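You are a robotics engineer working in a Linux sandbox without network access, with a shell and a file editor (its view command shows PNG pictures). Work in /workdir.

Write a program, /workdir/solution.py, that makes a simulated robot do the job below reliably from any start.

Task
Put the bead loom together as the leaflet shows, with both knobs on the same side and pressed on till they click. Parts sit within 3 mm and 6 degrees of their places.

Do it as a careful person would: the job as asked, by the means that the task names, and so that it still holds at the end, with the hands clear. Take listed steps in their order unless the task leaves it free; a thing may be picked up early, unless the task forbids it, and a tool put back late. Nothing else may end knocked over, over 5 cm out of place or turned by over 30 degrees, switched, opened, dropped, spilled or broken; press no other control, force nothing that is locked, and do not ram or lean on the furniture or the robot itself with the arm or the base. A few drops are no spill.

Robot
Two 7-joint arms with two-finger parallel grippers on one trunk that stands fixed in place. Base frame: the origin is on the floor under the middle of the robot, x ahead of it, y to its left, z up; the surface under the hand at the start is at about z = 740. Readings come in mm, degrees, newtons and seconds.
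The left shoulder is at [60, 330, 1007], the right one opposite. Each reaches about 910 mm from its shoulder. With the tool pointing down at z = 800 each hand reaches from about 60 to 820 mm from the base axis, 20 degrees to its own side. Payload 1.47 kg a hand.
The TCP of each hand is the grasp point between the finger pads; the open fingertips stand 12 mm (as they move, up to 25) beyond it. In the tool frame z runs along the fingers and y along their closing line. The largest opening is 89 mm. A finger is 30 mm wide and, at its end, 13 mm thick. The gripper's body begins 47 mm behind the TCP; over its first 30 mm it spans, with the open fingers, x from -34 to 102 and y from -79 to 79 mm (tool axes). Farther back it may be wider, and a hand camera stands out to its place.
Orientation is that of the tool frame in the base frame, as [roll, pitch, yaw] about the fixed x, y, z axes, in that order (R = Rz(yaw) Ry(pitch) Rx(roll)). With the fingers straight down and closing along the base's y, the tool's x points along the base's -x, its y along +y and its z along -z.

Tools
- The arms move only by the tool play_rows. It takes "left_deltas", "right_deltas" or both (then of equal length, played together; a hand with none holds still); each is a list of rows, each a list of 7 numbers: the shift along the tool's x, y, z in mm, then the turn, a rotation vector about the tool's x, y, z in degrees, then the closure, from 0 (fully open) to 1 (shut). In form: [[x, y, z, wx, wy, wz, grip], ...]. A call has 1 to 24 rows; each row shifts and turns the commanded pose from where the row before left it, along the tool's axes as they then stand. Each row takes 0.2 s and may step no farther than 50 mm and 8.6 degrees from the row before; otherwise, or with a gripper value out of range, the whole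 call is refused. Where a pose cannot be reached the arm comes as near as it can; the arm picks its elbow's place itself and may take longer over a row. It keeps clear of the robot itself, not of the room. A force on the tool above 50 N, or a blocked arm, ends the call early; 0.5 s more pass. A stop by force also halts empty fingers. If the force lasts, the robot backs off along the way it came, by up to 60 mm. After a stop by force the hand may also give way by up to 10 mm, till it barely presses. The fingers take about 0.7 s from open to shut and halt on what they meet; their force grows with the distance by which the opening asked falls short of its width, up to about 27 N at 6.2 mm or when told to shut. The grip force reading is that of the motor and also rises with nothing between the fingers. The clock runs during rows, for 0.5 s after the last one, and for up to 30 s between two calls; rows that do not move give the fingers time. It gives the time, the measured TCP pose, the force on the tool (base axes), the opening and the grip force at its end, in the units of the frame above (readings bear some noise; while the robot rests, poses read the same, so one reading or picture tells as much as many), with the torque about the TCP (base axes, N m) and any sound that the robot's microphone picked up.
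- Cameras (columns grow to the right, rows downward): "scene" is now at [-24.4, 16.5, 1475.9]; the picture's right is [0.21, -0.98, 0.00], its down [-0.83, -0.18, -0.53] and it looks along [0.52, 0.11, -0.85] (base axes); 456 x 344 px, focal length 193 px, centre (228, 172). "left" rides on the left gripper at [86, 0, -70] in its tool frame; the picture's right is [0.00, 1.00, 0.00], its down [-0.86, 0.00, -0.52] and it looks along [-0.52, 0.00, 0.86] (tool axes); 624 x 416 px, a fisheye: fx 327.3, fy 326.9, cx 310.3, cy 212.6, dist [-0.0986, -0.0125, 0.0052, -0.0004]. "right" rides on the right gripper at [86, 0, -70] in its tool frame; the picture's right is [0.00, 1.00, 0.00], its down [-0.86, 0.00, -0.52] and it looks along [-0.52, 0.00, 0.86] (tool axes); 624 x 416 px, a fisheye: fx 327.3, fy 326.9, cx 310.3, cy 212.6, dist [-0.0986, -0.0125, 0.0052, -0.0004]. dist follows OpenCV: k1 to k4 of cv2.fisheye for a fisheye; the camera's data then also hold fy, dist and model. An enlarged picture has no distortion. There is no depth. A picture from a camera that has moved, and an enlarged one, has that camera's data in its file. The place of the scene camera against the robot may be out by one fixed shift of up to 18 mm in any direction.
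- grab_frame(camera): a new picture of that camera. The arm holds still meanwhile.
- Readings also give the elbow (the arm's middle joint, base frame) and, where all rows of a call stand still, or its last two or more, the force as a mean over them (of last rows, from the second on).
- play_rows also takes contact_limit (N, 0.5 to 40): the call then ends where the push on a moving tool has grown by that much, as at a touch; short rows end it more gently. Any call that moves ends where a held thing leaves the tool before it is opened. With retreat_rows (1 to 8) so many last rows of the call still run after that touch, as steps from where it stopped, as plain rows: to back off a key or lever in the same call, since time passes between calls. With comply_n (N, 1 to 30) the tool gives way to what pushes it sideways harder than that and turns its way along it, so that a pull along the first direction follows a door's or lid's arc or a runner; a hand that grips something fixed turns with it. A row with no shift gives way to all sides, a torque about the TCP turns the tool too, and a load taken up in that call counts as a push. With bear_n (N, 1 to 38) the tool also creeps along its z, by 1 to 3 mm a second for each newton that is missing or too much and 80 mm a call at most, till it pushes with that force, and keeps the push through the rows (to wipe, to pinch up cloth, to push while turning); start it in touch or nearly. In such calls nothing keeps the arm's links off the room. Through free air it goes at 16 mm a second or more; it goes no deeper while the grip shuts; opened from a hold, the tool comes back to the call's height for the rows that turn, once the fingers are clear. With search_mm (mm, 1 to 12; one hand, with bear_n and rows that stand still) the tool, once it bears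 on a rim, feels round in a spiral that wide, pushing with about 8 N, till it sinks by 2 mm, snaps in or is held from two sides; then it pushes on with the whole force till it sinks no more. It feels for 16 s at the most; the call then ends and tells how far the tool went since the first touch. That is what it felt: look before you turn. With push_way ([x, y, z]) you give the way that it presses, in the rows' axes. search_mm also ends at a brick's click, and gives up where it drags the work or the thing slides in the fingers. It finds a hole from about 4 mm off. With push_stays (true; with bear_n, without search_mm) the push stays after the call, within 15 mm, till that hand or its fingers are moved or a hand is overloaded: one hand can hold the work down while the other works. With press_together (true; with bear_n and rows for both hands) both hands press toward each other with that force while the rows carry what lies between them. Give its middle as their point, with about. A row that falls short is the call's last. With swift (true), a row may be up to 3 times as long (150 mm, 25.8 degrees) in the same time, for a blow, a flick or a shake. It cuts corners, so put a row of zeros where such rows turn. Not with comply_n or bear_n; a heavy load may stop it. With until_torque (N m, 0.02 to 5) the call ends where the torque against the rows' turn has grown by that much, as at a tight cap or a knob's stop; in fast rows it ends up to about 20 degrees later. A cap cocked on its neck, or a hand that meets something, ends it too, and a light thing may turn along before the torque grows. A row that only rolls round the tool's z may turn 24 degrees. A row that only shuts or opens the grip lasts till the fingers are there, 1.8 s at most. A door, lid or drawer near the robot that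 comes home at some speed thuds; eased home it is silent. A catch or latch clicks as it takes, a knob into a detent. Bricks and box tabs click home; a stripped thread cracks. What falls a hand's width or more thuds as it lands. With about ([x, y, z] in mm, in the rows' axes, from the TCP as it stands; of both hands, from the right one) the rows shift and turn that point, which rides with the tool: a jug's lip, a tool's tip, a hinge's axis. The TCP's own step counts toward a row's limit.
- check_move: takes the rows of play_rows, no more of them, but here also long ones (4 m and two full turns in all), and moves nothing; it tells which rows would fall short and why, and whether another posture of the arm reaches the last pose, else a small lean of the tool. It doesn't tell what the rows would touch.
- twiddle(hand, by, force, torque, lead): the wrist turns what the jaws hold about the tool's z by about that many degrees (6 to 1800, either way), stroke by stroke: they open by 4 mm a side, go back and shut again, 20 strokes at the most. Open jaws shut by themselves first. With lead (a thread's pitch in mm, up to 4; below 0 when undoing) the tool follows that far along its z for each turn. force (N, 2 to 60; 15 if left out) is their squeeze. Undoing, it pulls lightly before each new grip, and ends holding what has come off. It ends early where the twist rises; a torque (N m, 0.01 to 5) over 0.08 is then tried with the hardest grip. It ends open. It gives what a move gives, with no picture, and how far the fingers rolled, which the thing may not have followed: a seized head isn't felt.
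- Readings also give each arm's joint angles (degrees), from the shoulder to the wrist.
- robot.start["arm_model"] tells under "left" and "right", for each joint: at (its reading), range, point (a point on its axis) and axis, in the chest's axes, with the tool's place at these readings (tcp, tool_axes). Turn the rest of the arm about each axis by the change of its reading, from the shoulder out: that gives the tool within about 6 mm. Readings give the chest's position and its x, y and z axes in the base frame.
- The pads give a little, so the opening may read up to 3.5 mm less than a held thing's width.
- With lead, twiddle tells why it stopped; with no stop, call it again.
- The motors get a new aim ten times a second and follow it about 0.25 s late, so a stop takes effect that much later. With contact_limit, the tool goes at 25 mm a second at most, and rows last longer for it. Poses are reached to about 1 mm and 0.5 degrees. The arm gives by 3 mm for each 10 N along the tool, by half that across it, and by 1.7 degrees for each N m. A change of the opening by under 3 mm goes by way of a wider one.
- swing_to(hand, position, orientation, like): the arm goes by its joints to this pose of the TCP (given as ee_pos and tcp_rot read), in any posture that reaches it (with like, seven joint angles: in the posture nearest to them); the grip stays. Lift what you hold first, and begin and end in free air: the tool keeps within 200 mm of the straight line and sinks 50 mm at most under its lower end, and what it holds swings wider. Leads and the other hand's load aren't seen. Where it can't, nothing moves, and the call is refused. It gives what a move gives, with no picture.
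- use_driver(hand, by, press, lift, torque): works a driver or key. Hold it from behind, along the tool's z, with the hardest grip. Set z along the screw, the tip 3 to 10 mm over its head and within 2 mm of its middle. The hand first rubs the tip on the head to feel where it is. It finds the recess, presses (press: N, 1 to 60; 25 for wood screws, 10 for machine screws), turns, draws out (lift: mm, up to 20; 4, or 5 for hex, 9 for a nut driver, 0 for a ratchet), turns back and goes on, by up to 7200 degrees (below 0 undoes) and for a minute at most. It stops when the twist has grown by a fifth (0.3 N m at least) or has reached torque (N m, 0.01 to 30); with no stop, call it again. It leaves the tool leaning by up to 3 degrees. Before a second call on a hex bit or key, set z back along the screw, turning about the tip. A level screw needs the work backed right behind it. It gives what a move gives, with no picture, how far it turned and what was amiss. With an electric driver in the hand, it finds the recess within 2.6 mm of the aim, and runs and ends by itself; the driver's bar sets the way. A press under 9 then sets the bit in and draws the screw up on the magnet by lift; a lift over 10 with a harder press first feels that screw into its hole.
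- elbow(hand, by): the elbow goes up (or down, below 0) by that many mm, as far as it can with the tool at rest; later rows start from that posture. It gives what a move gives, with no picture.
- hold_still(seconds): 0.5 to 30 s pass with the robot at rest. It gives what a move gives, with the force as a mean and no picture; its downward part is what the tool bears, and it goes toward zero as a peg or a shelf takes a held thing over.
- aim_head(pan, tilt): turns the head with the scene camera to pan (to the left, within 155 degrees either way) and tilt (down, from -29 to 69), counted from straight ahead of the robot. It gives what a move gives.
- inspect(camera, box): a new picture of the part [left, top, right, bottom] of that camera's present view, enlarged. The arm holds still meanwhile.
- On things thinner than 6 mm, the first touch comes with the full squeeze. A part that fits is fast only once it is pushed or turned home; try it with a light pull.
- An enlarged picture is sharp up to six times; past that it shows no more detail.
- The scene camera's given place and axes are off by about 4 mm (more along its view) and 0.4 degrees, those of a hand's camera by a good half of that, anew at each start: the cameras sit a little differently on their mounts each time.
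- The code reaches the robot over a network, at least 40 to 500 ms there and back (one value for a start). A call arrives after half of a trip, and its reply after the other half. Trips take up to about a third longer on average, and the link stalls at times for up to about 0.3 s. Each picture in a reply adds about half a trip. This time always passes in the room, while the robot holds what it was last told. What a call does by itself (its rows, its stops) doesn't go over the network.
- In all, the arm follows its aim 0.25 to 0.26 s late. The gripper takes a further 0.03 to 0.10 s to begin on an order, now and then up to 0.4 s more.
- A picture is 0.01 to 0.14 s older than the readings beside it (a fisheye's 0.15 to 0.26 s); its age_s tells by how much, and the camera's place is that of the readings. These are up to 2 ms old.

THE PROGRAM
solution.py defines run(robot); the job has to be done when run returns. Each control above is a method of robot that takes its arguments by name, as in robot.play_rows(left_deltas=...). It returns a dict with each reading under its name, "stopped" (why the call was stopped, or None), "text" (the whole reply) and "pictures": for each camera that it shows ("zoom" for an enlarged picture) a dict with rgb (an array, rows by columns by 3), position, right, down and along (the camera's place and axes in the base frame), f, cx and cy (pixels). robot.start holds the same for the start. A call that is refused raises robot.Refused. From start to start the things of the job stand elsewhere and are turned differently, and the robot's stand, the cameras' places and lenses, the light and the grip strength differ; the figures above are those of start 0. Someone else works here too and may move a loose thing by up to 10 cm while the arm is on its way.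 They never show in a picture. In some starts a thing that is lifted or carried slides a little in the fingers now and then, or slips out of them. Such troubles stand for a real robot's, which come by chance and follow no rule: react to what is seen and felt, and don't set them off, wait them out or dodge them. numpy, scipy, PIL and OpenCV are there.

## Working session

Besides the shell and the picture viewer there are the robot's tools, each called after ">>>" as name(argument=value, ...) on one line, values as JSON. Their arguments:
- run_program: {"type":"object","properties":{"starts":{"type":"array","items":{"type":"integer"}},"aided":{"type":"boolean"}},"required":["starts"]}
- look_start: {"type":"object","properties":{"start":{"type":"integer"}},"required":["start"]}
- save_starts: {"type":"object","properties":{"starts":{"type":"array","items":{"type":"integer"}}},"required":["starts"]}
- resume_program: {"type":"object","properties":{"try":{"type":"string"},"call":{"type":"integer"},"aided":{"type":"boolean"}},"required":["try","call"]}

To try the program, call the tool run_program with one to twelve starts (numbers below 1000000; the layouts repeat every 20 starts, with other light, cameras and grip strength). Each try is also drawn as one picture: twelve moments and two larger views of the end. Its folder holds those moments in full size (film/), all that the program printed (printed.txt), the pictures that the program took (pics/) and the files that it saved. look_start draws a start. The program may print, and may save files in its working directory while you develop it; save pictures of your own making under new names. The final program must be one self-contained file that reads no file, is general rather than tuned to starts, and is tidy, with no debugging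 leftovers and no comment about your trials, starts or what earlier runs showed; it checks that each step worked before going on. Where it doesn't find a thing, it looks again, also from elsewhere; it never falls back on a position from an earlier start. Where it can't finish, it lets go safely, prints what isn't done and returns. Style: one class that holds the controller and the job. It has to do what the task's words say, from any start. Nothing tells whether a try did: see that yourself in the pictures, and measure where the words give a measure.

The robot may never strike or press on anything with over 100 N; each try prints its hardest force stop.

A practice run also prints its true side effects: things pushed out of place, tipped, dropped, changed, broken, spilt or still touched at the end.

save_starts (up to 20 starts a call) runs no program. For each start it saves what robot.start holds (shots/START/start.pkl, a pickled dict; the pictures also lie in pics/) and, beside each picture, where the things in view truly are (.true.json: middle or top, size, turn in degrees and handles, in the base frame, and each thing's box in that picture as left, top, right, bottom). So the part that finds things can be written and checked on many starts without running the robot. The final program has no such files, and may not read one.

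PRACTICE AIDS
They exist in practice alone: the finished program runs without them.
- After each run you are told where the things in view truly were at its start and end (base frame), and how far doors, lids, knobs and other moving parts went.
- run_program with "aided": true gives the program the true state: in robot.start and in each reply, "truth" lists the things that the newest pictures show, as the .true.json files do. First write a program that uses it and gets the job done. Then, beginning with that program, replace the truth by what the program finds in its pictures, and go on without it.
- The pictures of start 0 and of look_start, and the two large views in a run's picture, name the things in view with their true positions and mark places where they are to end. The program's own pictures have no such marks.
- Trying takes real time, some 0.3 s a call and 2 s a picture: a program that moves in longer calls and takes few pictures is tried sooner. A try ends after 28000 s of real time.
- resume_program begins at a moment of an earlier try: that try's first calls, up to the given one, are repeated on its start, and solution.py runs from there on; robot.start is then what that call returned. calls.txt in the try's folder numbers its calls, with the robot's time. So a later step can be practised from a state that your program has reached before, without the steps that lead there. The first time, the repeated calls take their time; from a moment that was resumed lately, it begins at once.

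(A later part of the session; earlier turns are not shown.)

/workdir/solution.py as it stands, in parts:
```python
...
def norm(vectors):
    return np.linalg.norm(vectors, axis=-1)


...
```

>>> run_program(starts=[100,101,102,103,104,105,106,107,108,109,110,111])

```text
start 100: the program ran to its end; ended at 772 s after 443 calls; force stops 0; side effects: none; picture: runs/031_start100/film.png
truly, at the start (base frame, mm): loom board middle [376.0, 11.0, 747.0], turned -113.0 degrees; loom side middle [565.0, 76.0, 778.0], turned -93.0 degrees; warp roller middle [479.0, -200.0, 761.0], turned -93.0 degrees; warp comb middle [537.0, 276.0, 755.0], turned 25.0 degrees; loom side middle [625.0, 73.0, 778.0], turned -93.0 degrees; warp roller middle [476.0, -260.0, 761.0], turned -93.0 degrees; warp comb middle [552.0, 387.0, 755.0], turned -135.0 degrees; sealed bead pot middle [377.0, 364.0, 757.0], turned 39.0 degrees; roller knob middle [514.0, -44.0, 749.0], turned 174.0 degrees; roller knob middle [611.0, -210.0, 749.0], turned 148.0 degrees; roller cradle middle [483.0, -229.0, 751.0], turned -93.0 degrees; side rest middle [595.0, 74.0, 752.0], turned -93.0 degrees; loom leaflet middle [788.0, 132.0, 873.0], turned -90.0 degrees
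truly, at the end (base frame, mm): loom board middle [374.0, 7.0, 747.0], turned -113.0 degrees; loom side middle [340.0, 22.0, 781.0], turned -113.0 degrees; warp roller middle [333.0, -105.0, 791.0], turned 67.0 degrees; warp comb middle [410.0, 89.0, 813.0], turned 67.0 degrees; loom side middle [410.0, -8.0, 781.0], turned -113.0 degrees; warp roller middle [426.0, 114.0, 791.0], turned 67.0 degrees; warp comb middle [339.0, -76.0, 813.0], turned -113.0 degrees; sealed bead pot middle [374.0, 6.0, 761.0], turned -119.0 degrees; roller knob middle [471.0, 95.0, 791.0], turned 67.0 degrees; roller knob middle [378.0, -124.0, 791.0], turned -113.0 degrees; roller cradle middle [483.0, -231.0, 751.0], turned -92.0 degrees
the pot is not where it was
All parts are in

start 101: the program ran to its end; ended at 767 s after 464 calls; force stops 0; side effects: none; picture: runs/031_start101/film.png
truly, at the start (base frame, mm): loom board middle [467.0, -75.0, 747.0], turned -87.0 degrees; loom side middle [571.0, -59.0, 778.0], turned -90.0 degrees; warp roller middle [531.0, -284.0, 761.0], turned -95.0 degrees; warp comb middle [639.0, 215.0, 755.0], turned 121.0 degrees; loom side middle [631.0, -59.0, 778.0], turned -90.0 degrees; warp roller middle [526.0, -344.0, 761.0], turned -95.0 degrees; warp comb middle [462.0, 153.0, 755.0], turned -69.0 degrees; sealed bead pot middle [423.0, 282.0, 757.0], turned 8.0 degrees; roller knob middle [364.0, 9.0, 749.0], turned -145.0 degrees; roller knob middle [506.0, -467.0, 749.0], turned -36.0 degrees; roller cradle middle [534.0, -313.0, 751.0], turned -95.0 degrees; side rest middle [601.0, -59.0, 752.0], turned -90.0 degrees
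truly, at the end (base frame, mm): loom board middle [470.0, -77.0, 747.0], turned -88.0 degrees; loom side middle [432.0, -78.0, 781.0], turned -88.0 degrees; warp roller middle [460.0, 42.0, 791.0], turned -87.0 degrees; warp comb middle [468.0, 13.0, 813.0], turned 92.0 degrees; loom side middle [509.0, -75.0, 781.0], turned -88.0 degrees; warp roller middle [469.0, -196.0, 791.0], turned -88.0 degrees; warp comb middle [473.0, -167.0, 813.0], turned -88.0 degrees; sealed bead pot middle [471.0, -77.0, 761.0], turned 61.0 degrees; roller knob middle [420.0, -198.0, 791.0], turned -88.0 degrees; roller knob middle [411.0, 40.0, 791.0], turned 93.0 degrees; roller cradle middle [534.0, -315.0, 751.0], turned -95.0 degrees
the knob is not where it was
All parts are in

start 102: the program ran to its end; ended at 983 s after 523 calls; force stops 0; side effects: none; picture: runs/031_start102/film.png
truly, at the start (base frame, mm): loom board middle [367.0, 3.0, 747.0], turned -100.0 degrees; loom side middle [524.0, 18.0, 778.0], turned -84.0 degrees; warp roller middle [532.0, -237.0, 761.0], turned -88.0 degrees; warp comb middle [462.0, 240.0, 755.0], turned 0.0 degrees; loom side middle [583.0, 24.0, 778.0], turned -84.0 degrees; warp roller middle [535.0, -297.0, 761.0], turned -88.0 degrees; warp comb middle [521.0, 259.0, 755.0], turned -3.0 degrees; sealed bead pot middle [502.0, 381.0, 757.0], turned 7.0 degrees; roller knob middle [427.0, -188.0, 749.0], turned 52.0 degrees; roller knob middle [319.0, -215.0, 749.0], turned 125.0 degrees; roller cradle middle [539.0, -266.0, 751.0], turned -88.0 degrees; side rest middle [553.0, 21.0, 752.0], turned -84.0 degrees; loom leaflet middle [733.0, 92.0, 873.0], turned -91.0 degrees
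truly, at the end (base frame, mm): loom board middle [367.0, 0.0, 747.0], turned -99.0 degrees; loom side middle [330.0, 7.0, 781.0], turned -99.0 degrees; warp roller middle [354.0, -118.0, 791.0], turned 81.0 degrees; warp comb middle [352.0, -88.0, 813.0], turned 81.0 degrees; loom side middle [405.0, -6.0, 781.0], turned -99.0 degrees; warp roller middle [392.0, 118.0, 791.0], turned 81.0 degrees; warp comb middle [381.0, 90.0, 813.0], turned 81.0 degrees; sealed bead pot middle [367.0, 0.0, 761.0], turned 160.0 degrees; roller knob middle [402.0, -126.0, 791.0], turned -99.0 degrees; roller knob middle [441.0, 109.0, 791.0], turned -99.0 degrees; roller cradle middle [539.0, -267.0, 751.0], turned -88.0 degrees
the knob is not where it was
the side lies otherwise than it seemed
the knob turned in the fingers
All parts are in

start 103: the program ran to its end; ended at 1064 s after 596 calls; force stops 0; side effects: none; picture: runs/031_start103/film.png
truly, at the start (base frame, mm): loom board middle [430.0, 103.0, 747.0], turned -82.0 degrees; loom side middle [544.0, 4.0, 778.0], turned -91.0 degrees; warp roller middle [533.0, -175.0, 761.0], turned -92.0 degrees; warp comb middle [552.0, 242.0, 755.0], turned -148.0 degrees; loom side middle [604.0, 3.0, 778.0], turned -91.0 degrees; warp roller middle [531.0, -235.0, 761.0], turned -92.0 degrees; warp comb middle [747.0, 250.0, 755.0], turned 77.0 degrees; sealed bead pot middle [609.0, 428.0, 757.0], turned 149.0 degrees; roller knob middle [398.0, -285.0, 749.0], turned -102.0 degrees; roller knob middle [537.0, -289.0, 749.0], turned 86.0 degrees; roller cradle middle [537.0, -204.0, 751.0], turned -92.0 degrees; side rest middle [574.0, 3.0, 752.0], turned -91.0 degrees
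truly, at the end (base frame, mm): loom board middle [433.0, 101.0, 747.0], turned -81.0 degrees; loom side middle [470.0, 107.0, 781.0], turned -81.0 degrees; warp roller middle [447.0, -18.0, 791.0], turned -80.0 degrees; warp comb middle [419.0, 189.0, 813.0], turned -81.0 degrees; loom side middle [395.0, 94.0, 781.0], turned -81.0 degrees; warp roller middle [408.0, 217.0, 791.0], turned -81.0 degrees; warp comb middle [447.0, 12.0, 813.0], turned 99.0 degrees; sealed bead pot middle [433.0, 101.0, 761.0], turned 26.0 degrees; roller knob middle [398.0, -26.0, 791.0], turned -80.0 degrees; roller knob middle [360.0, 209.0, 791.0], turned 99.0 degrees; roller cradle middle [537.0, -204.0, 751.0], turned -92.0 degrees
the pot does not go in
the pot turned in the fingers
the pot is not where it was
All parts are in

start 104: the program ran to its end; ended at 844 s after 464 calls; force stops 0; side effects: none; picture: runs/031_start104/film.png
truly, at the start (base frame, mm): loom board middle [301.0, -201.0, 747.0], turned -82.0 degrees; loom side middle [443.0, -51.0, 778.0], turned -87.0 degrees; warp roller middle [528.0, -314.0, 761.0], turned -118.0 degrees; warp comb middle [299.0, 261.0, 755.0], turned 74.0 degrees; loom side middle [503.0, -48.0, 778.0], turned -87.0 degrees; warp roller middle [500.0, -367.0, 761.0], turned -118.0 degrees; warp comb middle [251.0, 135.0, 755.0], turned -18.0 degrees; sealed bead pot middle [327.0, 34.0, 757.0], turned 92.0 degrees; roller knob middle [365.0, -502.0, 749.0], turned 76.0 degrees; roller knob middle [249.0, -474.0, 749.0], turned 79.0 degrees; side rest middle [473.0, -50.0, 752.0], turned -87.0 degrees; loom leaflet middle [737.0, -43.0, 873.0], turned -81.0 degrees; roller cradle middle [519.0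, -342.0, 751.0], turned -118.0 degrees
truly, at the end (base frame, mm): loom board middle [303.0, -203.0, 747.0], turned -82.0 degrees; loom side middle [340.0, -198.0, 781.0], turned -82.0 degrees; warp roller middle [325.0, -321.0, 791.0], turned 98.0 degrees; warp comb middle [315.0, -292.0, 813.0], turned 98.0 degrees; loom side middle [265.0, -209.0, 781.0], turned -82.0 degrees; warp roller middle [291.0, -85.0, 791.0], turned 98.0 degrees; warp comb middle [290.0, -114.0, 813.0], turned 98.0 degrees; sealed bead pot middle [303.0, -203.0, 761.0], turned -120.0 degrees; roller knob middle [340.0, -78.0, 791.0], turned -82.0 degrees; roller knob middle [374.0, -314.0, 791.0], turned 98.0 degrees; roller cradle middle [519.0, -343.0, 751.0], turned -119.0 degrees
the comb lies otherwise than it seemed
the left hand was stopped on its way: stopped in row 10 (left hand): the held thing left the tool; the commanded pose is now the measured one
All parts are in

start 105: the program ran to its end; ended at 1001 s after 454 calls; force stops 0; side effects: none; picture: runs/031_start105/film.png
truly, at the start (base frame, mm): loom board middle [480.0, -50.0, 747.0], turned -90.0 degrees; loom side middle [632.0, 38.0, 778.0], turned -99.0 degrees; warp roller middle [577.0, -289.0, 761.0], turned -63.0 degrees; warp comb middle [569.0, 195.0, 755.0], turned -11.0 degrees; loom side middle [691.0, 28.0, 778.0], turned -99.0 degrees; warp roller middle [605.0, -342.0, 761.0], turned -63.0 degrees; warp comb middle [396.0, 46.0, 755.0], turned -171.0 degrees; sealed bead pot middle [484.0, 232.0, 757.0], turned 151.0 degrees; roller knob middle [454.0, -242.0, 749.0], turned -93.0 degrees; roller knob middle [384.0, -353.0, 749.0], turned 160.0 degrees; roller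 cradle middle [596.0, -312.0, 751.0], turned -63.0 degrees; side rest middle [661.0, 33.0, 752.0], turned -99.0 degrees
truly, at the end (base frame, mm): loom board middle [479.0, -52.0, 747.0], turned -90.0 degrees; loom side middle [441.0, -53.0, 781.0], turned 90.0 degrees; warp roller middle [472.0, 66.0, 791.0], turned -89.0 degrees; warp comb middle [479.0, 38.0, 813.0], turned 90.0 degrees; loom side middle [517.0, -52.0, 781.0], turned -90.0 degrees; warp roller middle [475.0, -172.0, 791.0], turned -90.0 degrees; warp comb middle [479.0, -142.0, 813.0], turned 90.0 degrees; sealed bead pot middle [479.0, -53.0, 761.0], turned 178.0 degrees; roller knob middle [425.0, -172.0, 791.0], turned 90.0 degrees; roller knob middle [423.0, 66.0, 791.0], turned 90.0 degrees; roller cradle middle [596.0, -313.0, 751.0], turned -63.0 degrees
the roller lies otherwise than it seemed
the comb is not where it was
there is no way to bring the comb to its place
All parts are in

start 106: the program ran to its end; ended at 646 s after 416 calls; force stops 0; side effects: none; picture: runs/031_start106/film.png
truly, at the start (base frame, mm): loom board middle [495.0, 3.0, 747.0], turned -77.0 degrees; loom side middle [621.0, -48.0, 778.0], turned -88.0 degrees; warp roller middle [522.0, -306.0, 761.0], turned -104.0 degrees; warp comb middle [483.0, 371.0, 755.0], turned -38.0 degrees; loom side middle [681.0, -46.0, 778.0], turned -88.0 degrees; warp roller middle [507.0, -364.0, 761.0], turned -104.0 degrees; warp comb middle [546.0, 269.0, 755.0], turned -123.0 degrees; sealed bead pot middle [410.0, 238.0, 757.0], turned -100.0 degrees; roller knob middle [474.0, -231.0, 749.0], turned -133.0 degrees; roller knob middle [626.0, -287.0, 749.0], turned 53.0 degrees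; roller cradle middle [520.0, -335.0, 751.0], turned -104.0 degrees; side rest middle [651.0, -47.0, 752.0], turned -88.0 degrees
truly, at the end (base frame, mm): loom board middle [496.0, 4.0, 747.0], turned -76.0 degrees; loom side middle [459.0, -5.0, 781.0], turned -76.0 degrees; warp roller middle [463.0, 118.0, 791.0], turned -77.0 degrees; warp comb middle [517.0, -84.0, 813.0], turned 104.0 degrees; loom side middle [533.0, 13.0, 781.0], turned -76.0 degrees; warp roller middle [519.0, -113.0, 791.0], turned -76.0 degrees; warp comb middle [475.0, 92.0, 813.0], turned -76.0 degrees; sealed bead pot middle [497.0, 4.0, 761.0], turned -112.0 degrees; roller knob middle [415.0, 107.0, 791.0], turned 103.0 degrees; roller knob middle [471.0, -125.0, 791.0], turned -76.0 degrees; roller cradle middle [521.0, -335.0, 751.0], turned -104.0 degrees
All parts are in

start 107: the program ran to its end; ended at 638 s after 384 calls; force stops 0; side effects: none; picture: runs/031_start107/film.png
truly, at the start (base frame, mm): loom board middle [271.0, -20.0, 747.0], turned -88.0 degrees; loom side middle [436.0, -102.0, 778.0], turned -92.0 degrees; warp roller middle [388.0, -319.0, 761.0], turned -88.0 degrees; warp comb middle [347.0, 227.0, 755.0], turned -29.0 degrees; loom side middle [496.0, -104.0, 778.0], turned -92.0 degrees; warp roller middle [389.0, -379.0, 761.0], turned -88.0 degrees; warp comb middle [338.0, 360.0, 755.0], turned 134.0 degrees; sealed bead pot middle [435.0, 178.0, 757.0], turned -96.0 degrees; roller knob middle [367.0, -230.0, 749.0], turned 28.0 degrees; roller knob middle [379.0, -152.0, 749.0], turned 75.0 degrees; roller cradle middle [394.0, -348.0, 751.0], turned -88.0 degrees; side rest middle [466.0, -103.0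, 752.0], turned -92.0 degrees; loom leaflet middle [713.0, 23.0, 873.0], turned -101.0 degrees
truly, at the end (base frame, mm): loom board middle [272.0, -22.0, 747.0], turned -87.0 degrees; loom side middle [234.0, -23.0, 781.0], turned -87.0 degrees; warp roller middle [285.0, -140.0, 791.0], turned 93.0 degrees; warp comb middle [268.0, 69.0, 813.0], turned -87.0 degrees; loom side middle [311.0, -20.0, 781.0], turned -87.0 degrees; warp roller middle [271.0, 98.0, 791.0], turned 93.0 degrees; warp comb middle [278.0, -111.0, 813.0], turned 93.0 degrees; sealed bead pot middle [272.0, -22.0, 761.0], turned 72.0 degrees; roller knob middle [334.0, -137.0, 791.0], turned -87.0 degrees; roller knob middle [321.0, 100.0, 791.0], turned -87.0 degrees; roller cradle middle [394.0, -348.0, 751.0], turned -88.0 degrees
All parts are in

start 108: the program ran to its end; ended at 647 s after 390 calls; force stops 0; side effects: none; picture: runs/031_start108/film.png
truly, at the start (base frame, mm): loom board middle [460.0, 14.0, 747.0], turned -97.0 degrees; loom side middle [600.0, 77.0, 778.0], turned -94.0 degrees; warp roller middle [600.0, -267.0, 761.0], turned -129.0 degrees; warp comb middle [367.0, 161.0, 755.0], turned 179.0 degrees; loom side middle [660.0, 73.0, 778.0], turned -94.0 degrees; warp roller middle [562.0, -314.0, 761.0], turned -129.0 degrees; warp comb middle [460.0, 269.0, 755.0], turned -110.0 degrees; sealed bead pot middle [594.0, 283.0, 757.0], turned -134.0 degrees; roller knob middle [332.0, -218.0, 749.0], turned -142.0 degrees; roller knob middle [346.0, 8.0, 749.0], turned 14.0 degrees; roller cradle middle [586.0, -294.0, 751.0], turned -129.0 degrees; side rest middle [630.0, 75.0, 752.0], turned -94.0 degrees
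truly, at the end (base frame, mm): loom board middle [460.0, 12.0, 747.0], turned -96.0 degrees; loom side middle [422.0, 16.0, 781.0], turned -96.0 degrees; warp roller middle [468.0, 131.0, 791.0], turned -96.0 degrees; warp comb middle [450.0, -77.0, 813.0], turned 84.0 degrees; loom side middle [498.0, 8.0, 781.0], turned -96.0 degrees; warp roller middle [443.0, -106.0, 791.0], turned -96.0 degrees; warp comb middle [470.0, 102.0, 813.0], turned -96.0 degrees; sealed bead pot middle [460.0, 12.0, 761.0], turned -94.0 degrees; roller knob middle [394.0, -100.0, 791.0], turned -96.0 degrees; roller knob middle [419.0, 136.0, 791.0], turned -96.0 degrees; roller cradle middle [585.0, -295.0, 751.0], turned -128.0 degrees
All parts are in

start 109: the program ran to its end; ended at 693 s after 428 calls; force stops 0; side effects: none; picture: runs/031_start109/film.png
truly, at the start (base frame, mm): loom board middle [456.0, -55.0, 747.0], turned 104.0 degrees; loom side middle [587.0, -77.0, 778.0], turned -83.0 degrees; warp roller middle [580.0, -283.0, 761.0], turned -91.0 degrees; warp comb middle [632.0, 241.0, 755.0], turned -41.0 degrees; loom side middle [647.0, -70.0, 778.0], turned -83.0 degrees; warp roller middle [579.0, -343.0, 761.0], turned -91.0 degrees; warp comb middle [488.0, 255.0, 755.0], turned -1.0 degrees; sealed bead pot middle [669.0, 116.0, 757.0], turned 151.0 degrees; roller knob middle [582.0, -399.0, 749.0], turned 0.0 degrees; roller knob middle [409.0, -398.0, 749.0], turned 90.0 degrees; roller cradle middle [585.0, -312.0, 751.0], turned -91.0 degrees; side rest middle [617.0, -73.0, 752.0], turned -83.0 degrees
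truly, at the end (base frame, mm): loom board middle [457.0, -55.0, 747.0], turned 103.0 degrees; loom side middle [420.0, -64.0, 781.0], turned -77.0 degrees; warp roller middle [425.0, 60.0, 791.0], turned -77.0 degrees; warp comb middle [437.0, 33.0, 813.0], turned -77.0 degrees; loom side middle [494.0, -46.0, 781.0], turned 103.0 degrees; warp roller middle [479.0, -172.0, 791.0], turned -77.0 degrees; warp comb middle [477.0, -143.0, 813.0], turned -77.0 degrees; sealed bead pot middle [457.0, -54.0, 761.0], turned 23.0 degrees; roller knob middle [376.0, 49.0, 791.0], turned 103.0 degrees; roller knob middle [430.0, -184.0, 791.0], turned 103.0 degrees; roller cradle middle [585.0, -313.0, 751.0], turned -91.0 degrees
the knob is not where it was
All parts are in

start 110: the program ran to its end; ended at 918 s after 469 calls; force stops 0; side effects: none; picture: runs/031_start110/film.png
truly, at the start (base frame, mm): loom board middle [309.0, 17.0, 747.0], turned -94.0 degrees; loom side middle [507.0, -30.0, 778.0], turned -74.0 degrees; warp roller middle [412.0, -226.0, 761.0], turned -79.0 degrees; warp comb middle [415.0, 48.0, 755.0], turned -175.0 degrees; loom side middle [565.0, -14.0, 778.0], turned -74.0 degrees; warp roller middle [424.0, -285.0, 761.0], turned -79.0 degrees; warp comb middle [395.0, 312.0, 755.0], turned 164.0 degrees; sealed bead pot middle [473.0, 191.0, 757.0], turned 119.0 degrees; roller knob middle [394.0, -439.0, 749.0], turned -84.0 degrees; roller knob middle [261.0, -269.0, 749.0], turned 104.0 degrees; roller cradle middle [423.0, -253.0, 751.0], turned -79.0 degrees; side rest middle [536.0, -22.0, 752.0], turned -74.0 degrees; loom leaflet middle [759.0, -116.0, 873.0], turned -90.0 degrees
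truly, at the end (base frame, mm): loom board middle [308.0, 22.0, 747.0], turned -94.0 degrees; loom side middle [270.0, 24.0, 781.0], turned -94.0 degrees; warp roller middle [305.0, -98.0, 791.0], turned 86.0 degrees; warp comb middle [315.0, 112.0, 813.0], turned 86.0 degrees; loom side middle [346.0, 19.0, 781.0], turned -94.0 degrees; warp roller middle [321.0, 140.0, 791.0], turned 86.0 degrees; warp comb middle [302.0, -68.0, 813.0], turned 86.0 degrees; sealed bead pot middle [308.0, 21.0, 761.0], turned -47.0 degrees; roller knob middle [355.0, -101.0, 791.0], turned -94.0 degrees; roller knob middle [370.0, 137.0, 791.0], turned 86.0 degrees; roller cradle middle [423.0, -253.0, 751.0], turned -79.0 degrees
the left hand was stopped on its way: stopped in row 17 (left hand): the held thing left the tool; the commanded pose is now the measured one
All parts are in

start 111: the program ran to its end; ended at 761 s after 398 calls; force stops 0; side effects: none; picture: runs/031_start111/film.png
truly, at the start (base frame, mm): loom board middle [397.0, -157.0, 747.0], turned -99.0 degrees; loom side middle [544.0, -141.0, 778.0], turned -91.0 degrees; warp roller middle [505.0, -411.0, 761.0], turned -99.0 degrees; warp comb middle [412.0, 59.0, 755.0], turned 92.0 degrees; loom side middle [604.0, -143.0, 778.0], turned -91.0 degrees; warp roller middle [496.0, -470.0, 761.0], turned -99.0 degrees; warp comb middle [429.0, 211.0, 755.0], turned -144.0 degrees; sealed bead pot middle [646.0, 154.0, 757.0], turned -168.0 degrees; roller knob middle [552.0, -328.0, 749.0], turned -114.0 degrees; roller knob middle [396.0, -392.0, 749.0], turned 152.0 degrees; roller cradle middle [506.0, -441.0, 751.0], turned -99.0 degrees; side rest middle [574.0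, -142.0, 752.0], turned -91.0 degrees
truly, at the end (base frame, mm): loom board middle [399.0, -154.0, 747.0], turned -99.0 degrees; loom side middle [362.0, -148.0, 781.0], turned -99.0 degrees; warp roller middle [386.0, -272.0, 791.0], turned 81.0 degrees; warp comb middle [386.0, -242.0, 813.0], turned 81.0 degrees; loom side middle [437.0, -159.0, 781.0], turned -99.0 degrees; warp roller middle [422.0, -36.0, 791.0], turned 81.0 degrees; warp comb middle [413.0, -64.0, 813.0], turned -99.0 degrees; sealed bead pot middle [399.0, -154.0, 761.0], turned 52.0 degrees; roller knob middle [435.0, -279.0, 791.0], turned -99.0 degrees; roller knob middle [471.0, -44.0, 791.0], turned 81.0 degrees; roller cradle middle [506.0, -442.0, 751.0], turned -99.0 degrees
the pot is not where it was
All parts are in
```

```bash
cd /workdir && cp solution.py solution_031.py && cp -r src src_031 && ls runs/031_start103 && grep -l "truly" -r runs/031_start103 | head; cat > dev/chk.py <<'E'
# rows: start board(x y yaw) then parts kind x y z yaw
import numpy as np,sys
for l in open(sys.argv[1]):
    n,b,*ps=[p.split() for p in l.strip().split(';')]; bx,by,ba=map(float,b); a=np.radians(ba); R=np.array([[np.cos(a),np.sin(a)],[-np.sin(a),np.cos(a)]])
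    nom={'s':(0,38,781),'r':(119.5,6,791),'k':(119.5,55.3,791),'c':(90.3,0,813),'p':(0,0,761)}; worst={}; ang=0; ks=[]; rs=[]
    for k,x,y,z,yaw in ps:
        p=R@[float(x)-bx,float(y)-by]; e=np.linalg.norm(np.r_[np.abs(p),float(z)]-nom[k]); worst[k]=max(worst.get(k,0),e)
        if k!='p': ang=max(ang,abs((float(yaw)-ba+90)%180-90))
        if k=='k': ks.append(p)
        if k=='r': rs.append(p)
    print(n[0],len(ps),'parts',{k:round(v,1) for k,v in worst.items()},'angle',ang,'same side',ks[0][1]*ks[1][1]>0,'knob-roller',[round(min(np.linalg.norm(k-r) for r in rs),1) for k in ks])
E
cat > /tmp/e31.txt <<'E'
100;374 7 -113;s 340 22 781 -113;r 333 -105 791 67;c 410 89 813 67;s 410 -8 781 -113;r 426 114 791 67;c 339 -76 813 -113;p 374 6 761 0;k 471 95 791 67;k 378 -124 791 -113
101;470 -77 -88;s 432 -78 781 -88;r 460 42 791 -87;c 468 13 813 92;s 509 -75 781 -88;r 469 -196 791 -88;c 473 -167 813 -88;p 471 -77 761 0;k 420 -198 791 -88;k 411 40 791 93
102;367 0 -99;s 330 7 781 -99;r 354 -118 791 81;c 352 -88 813 81;s 405 -6 781 -99;r 392 118 791 81;c 381 90 813 81;p 367 0 761 0;k 402 -126 791 -99;k 441 109 791 -99
103;433 101 -81;s 470 107 781 -81;r 447 -18 791 -80;c 419 189 813 -81;s 395 94 781 -81;r 408 217 791 -81;c 447 12 813 99;p 433 101 761 0;k 398 -26 791 -80;k 360 209 791 99
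104;303 -203 -82;s 340 -198 781 -82;r 325 -321 791 98;c 315 -292 813 98;s 265 -209 781 -82;r 291 -85 791 98;c 290 -114 813 98;p 303 -203 761 0;k 340 -78 791 -82;k 374 -314 791 98
105;479 -52 -90;s 441 -53 781 90;r 472 66 791 -89;c 479 38 813 90;s 517 -52 781 -90;r 475 -172 791 -90;c 479 -142 813 90;p 479 -53 761 0;k 425 -172 791 90;k 423 66 791 90
106;496 4 -76;s 459 -5 781 -76;r 463 118 791 -77;c 517 -84 813 104;s 533 13 781 -76;r 519 -113 791 -76;c 475 92 813 -76;p 497 4 761 0;k 415 107 791 103;k 471 -125 791 -76
107;272 -22 -87;s 234 -23 781 -87;r 285 -140 791 93;c 268 69 813 -87;s 311 -20 781 -87;r 271 98 791 93;c 278 -111 813 93;p 272 -22 761 0;k 334 -137 791 -87;k 321 100 791 -87
108;460 12 -96;s 422 16 781 -96;r 468 131 791 -96;c 450 -77 813 84;s 498 8 781 -96;r 443 -106 791 -96;c 470 102 813 -96;p 460 12 761 0;k 394 -100 791 -96;k 419 136 791 -96
109;457 -55 103;s 420 -64 781 -77;r 425 60 791 -77;c 437 33 813 -77;s 494 -46 781 103;r 479 -172 791 -77;c 477 -143 813 -77;p 457 -54 761 0;k 376 49 791 103;k 430 -184 791 103
110;308 22 -94;s 270 24 781 -94;r 305 -98 791 86;c 315 112 813 86;s 346 19 781 -94;r 321 140 791 86;c 302 -68 813 86;p 308 21 761 0;k 355 -101 791 -94;k 370 137 791 86
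111;399 -154 -99;s 362 -148 781 -99;r 386 -272 791 81;c 386 -242 813 81;s 437 -159 781 -99;r 422 -36 791 81;c 413 -64 813 -99;p 399 -154 761 0;k 435 -279 791 -99;k 471 -44 791 81
E
python dev/chk.py /tmp/e31.txt | sed 's/np.float64//g'; grep -c snap runs/031*/calls.txt | tr '\n' ' '; tail -3 runs/031_start103/calls.txt | cut -c1-200
```

```text
calls.txt
film
film.png
pics
printed.txt
solution.py
100 9 parts {'s': (1.0), 'r': (0.7), 'c': (1.3), 'p': (1.0), 'k': (0.7)} angle 0 same side True knob-roller [(48.8), (48.8)]
101 9 parts {'s': (1.2), 'r': (1.0), 'c': (1.2), 'p': (1.0), 'k': (1.2)} angle 1.0 same side True knob-roller [(49.0), (49.0)]
102 9 parts {'s': (1.2), 'r': (1.0), 'c': (1.5), 'p': 0, 'k': (1.1)} angle 0 same side True knob-roller [(48.7), (49.8)]
103 9 parts {'s': (1.2), 'r': (1.2), 'c': (1.2), 'p': 0, 'k': (1.4)} angle 1.0 same side True knob-roller [(49.6), (48.7)]
104 9 parts {'s': (0.8), 'r': (1.8), 'c': (0.7), 'p': 0, 'k': (1.5)} angle 0 same side True knob-roller [(49.5), (49.5)]
105 9 parts {'s': (1.0), 'r': (2.1), 'c': (0.3), 'p': (1.0), 'k': (1.7)} angle 1.0 same side True knob-roller [(50.0), (49.0)]
106 9 parts {'s': (0.2), 'r': (1.8), 'c': (0.9), 'p': (1.0), 'k': (1.6)} angle 1.0 same side True knob-roller [(49.2), (49.5)]
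107 9 parts {'s': (1.1), 'r': (1.3), 'c': (1.7), 'p': 0, 'k': (1.5)} angle 0 same side True knob-roller [(49.1), (50.0)]
108 9 parts {'s': (0.2), 'r': (1.5), 'c': (1.0), 'p': 0, 'k': (1.8)} angle 0 same side True knob-roller [(49.4), (49.3)]
109 9 parts {'s': (0.5), 'r': (1.2), 'c': (0.3), 'p': (1.0), 'k': (0.2)} angle 0 same side True knob-roller [(50.2), (50.4)]
110 9 parts {'s': (0.7), 'r': (1.5), 'c': (0.7), 'p': (1.0), 'k': (1.5)} angle 0 same side True knob-roller [(50.1), (49.1)]
111 9 parts {'s': (1.1), 'r': (1.9), 'c': (1.6), 'p': 0, 'k': (1.7)} angle 0 same side True knob-roller [(49.5), (49.6)]
runs/031_start100/calls.txt:0 runs/031_start101/calls.txt:0 runs/031_start102/calls.txt:0 runs/031_start103/calls.txt:0 runs/031_start104/calls.txt:0 runs/031_start105/calls.txt:0 runs/031_start106/calls.txt:0 runs/031_start107/calls.txt:0 runs/031_start108/calls.txt:0 runs/031_start109/calls.txt:0 runs/031_start110/calls.txt:0 runs/031_start111/calls.txt:0 594 1057.1 s inspect
595 1059.3 s check_move
596 1064.0 s play_rows
```

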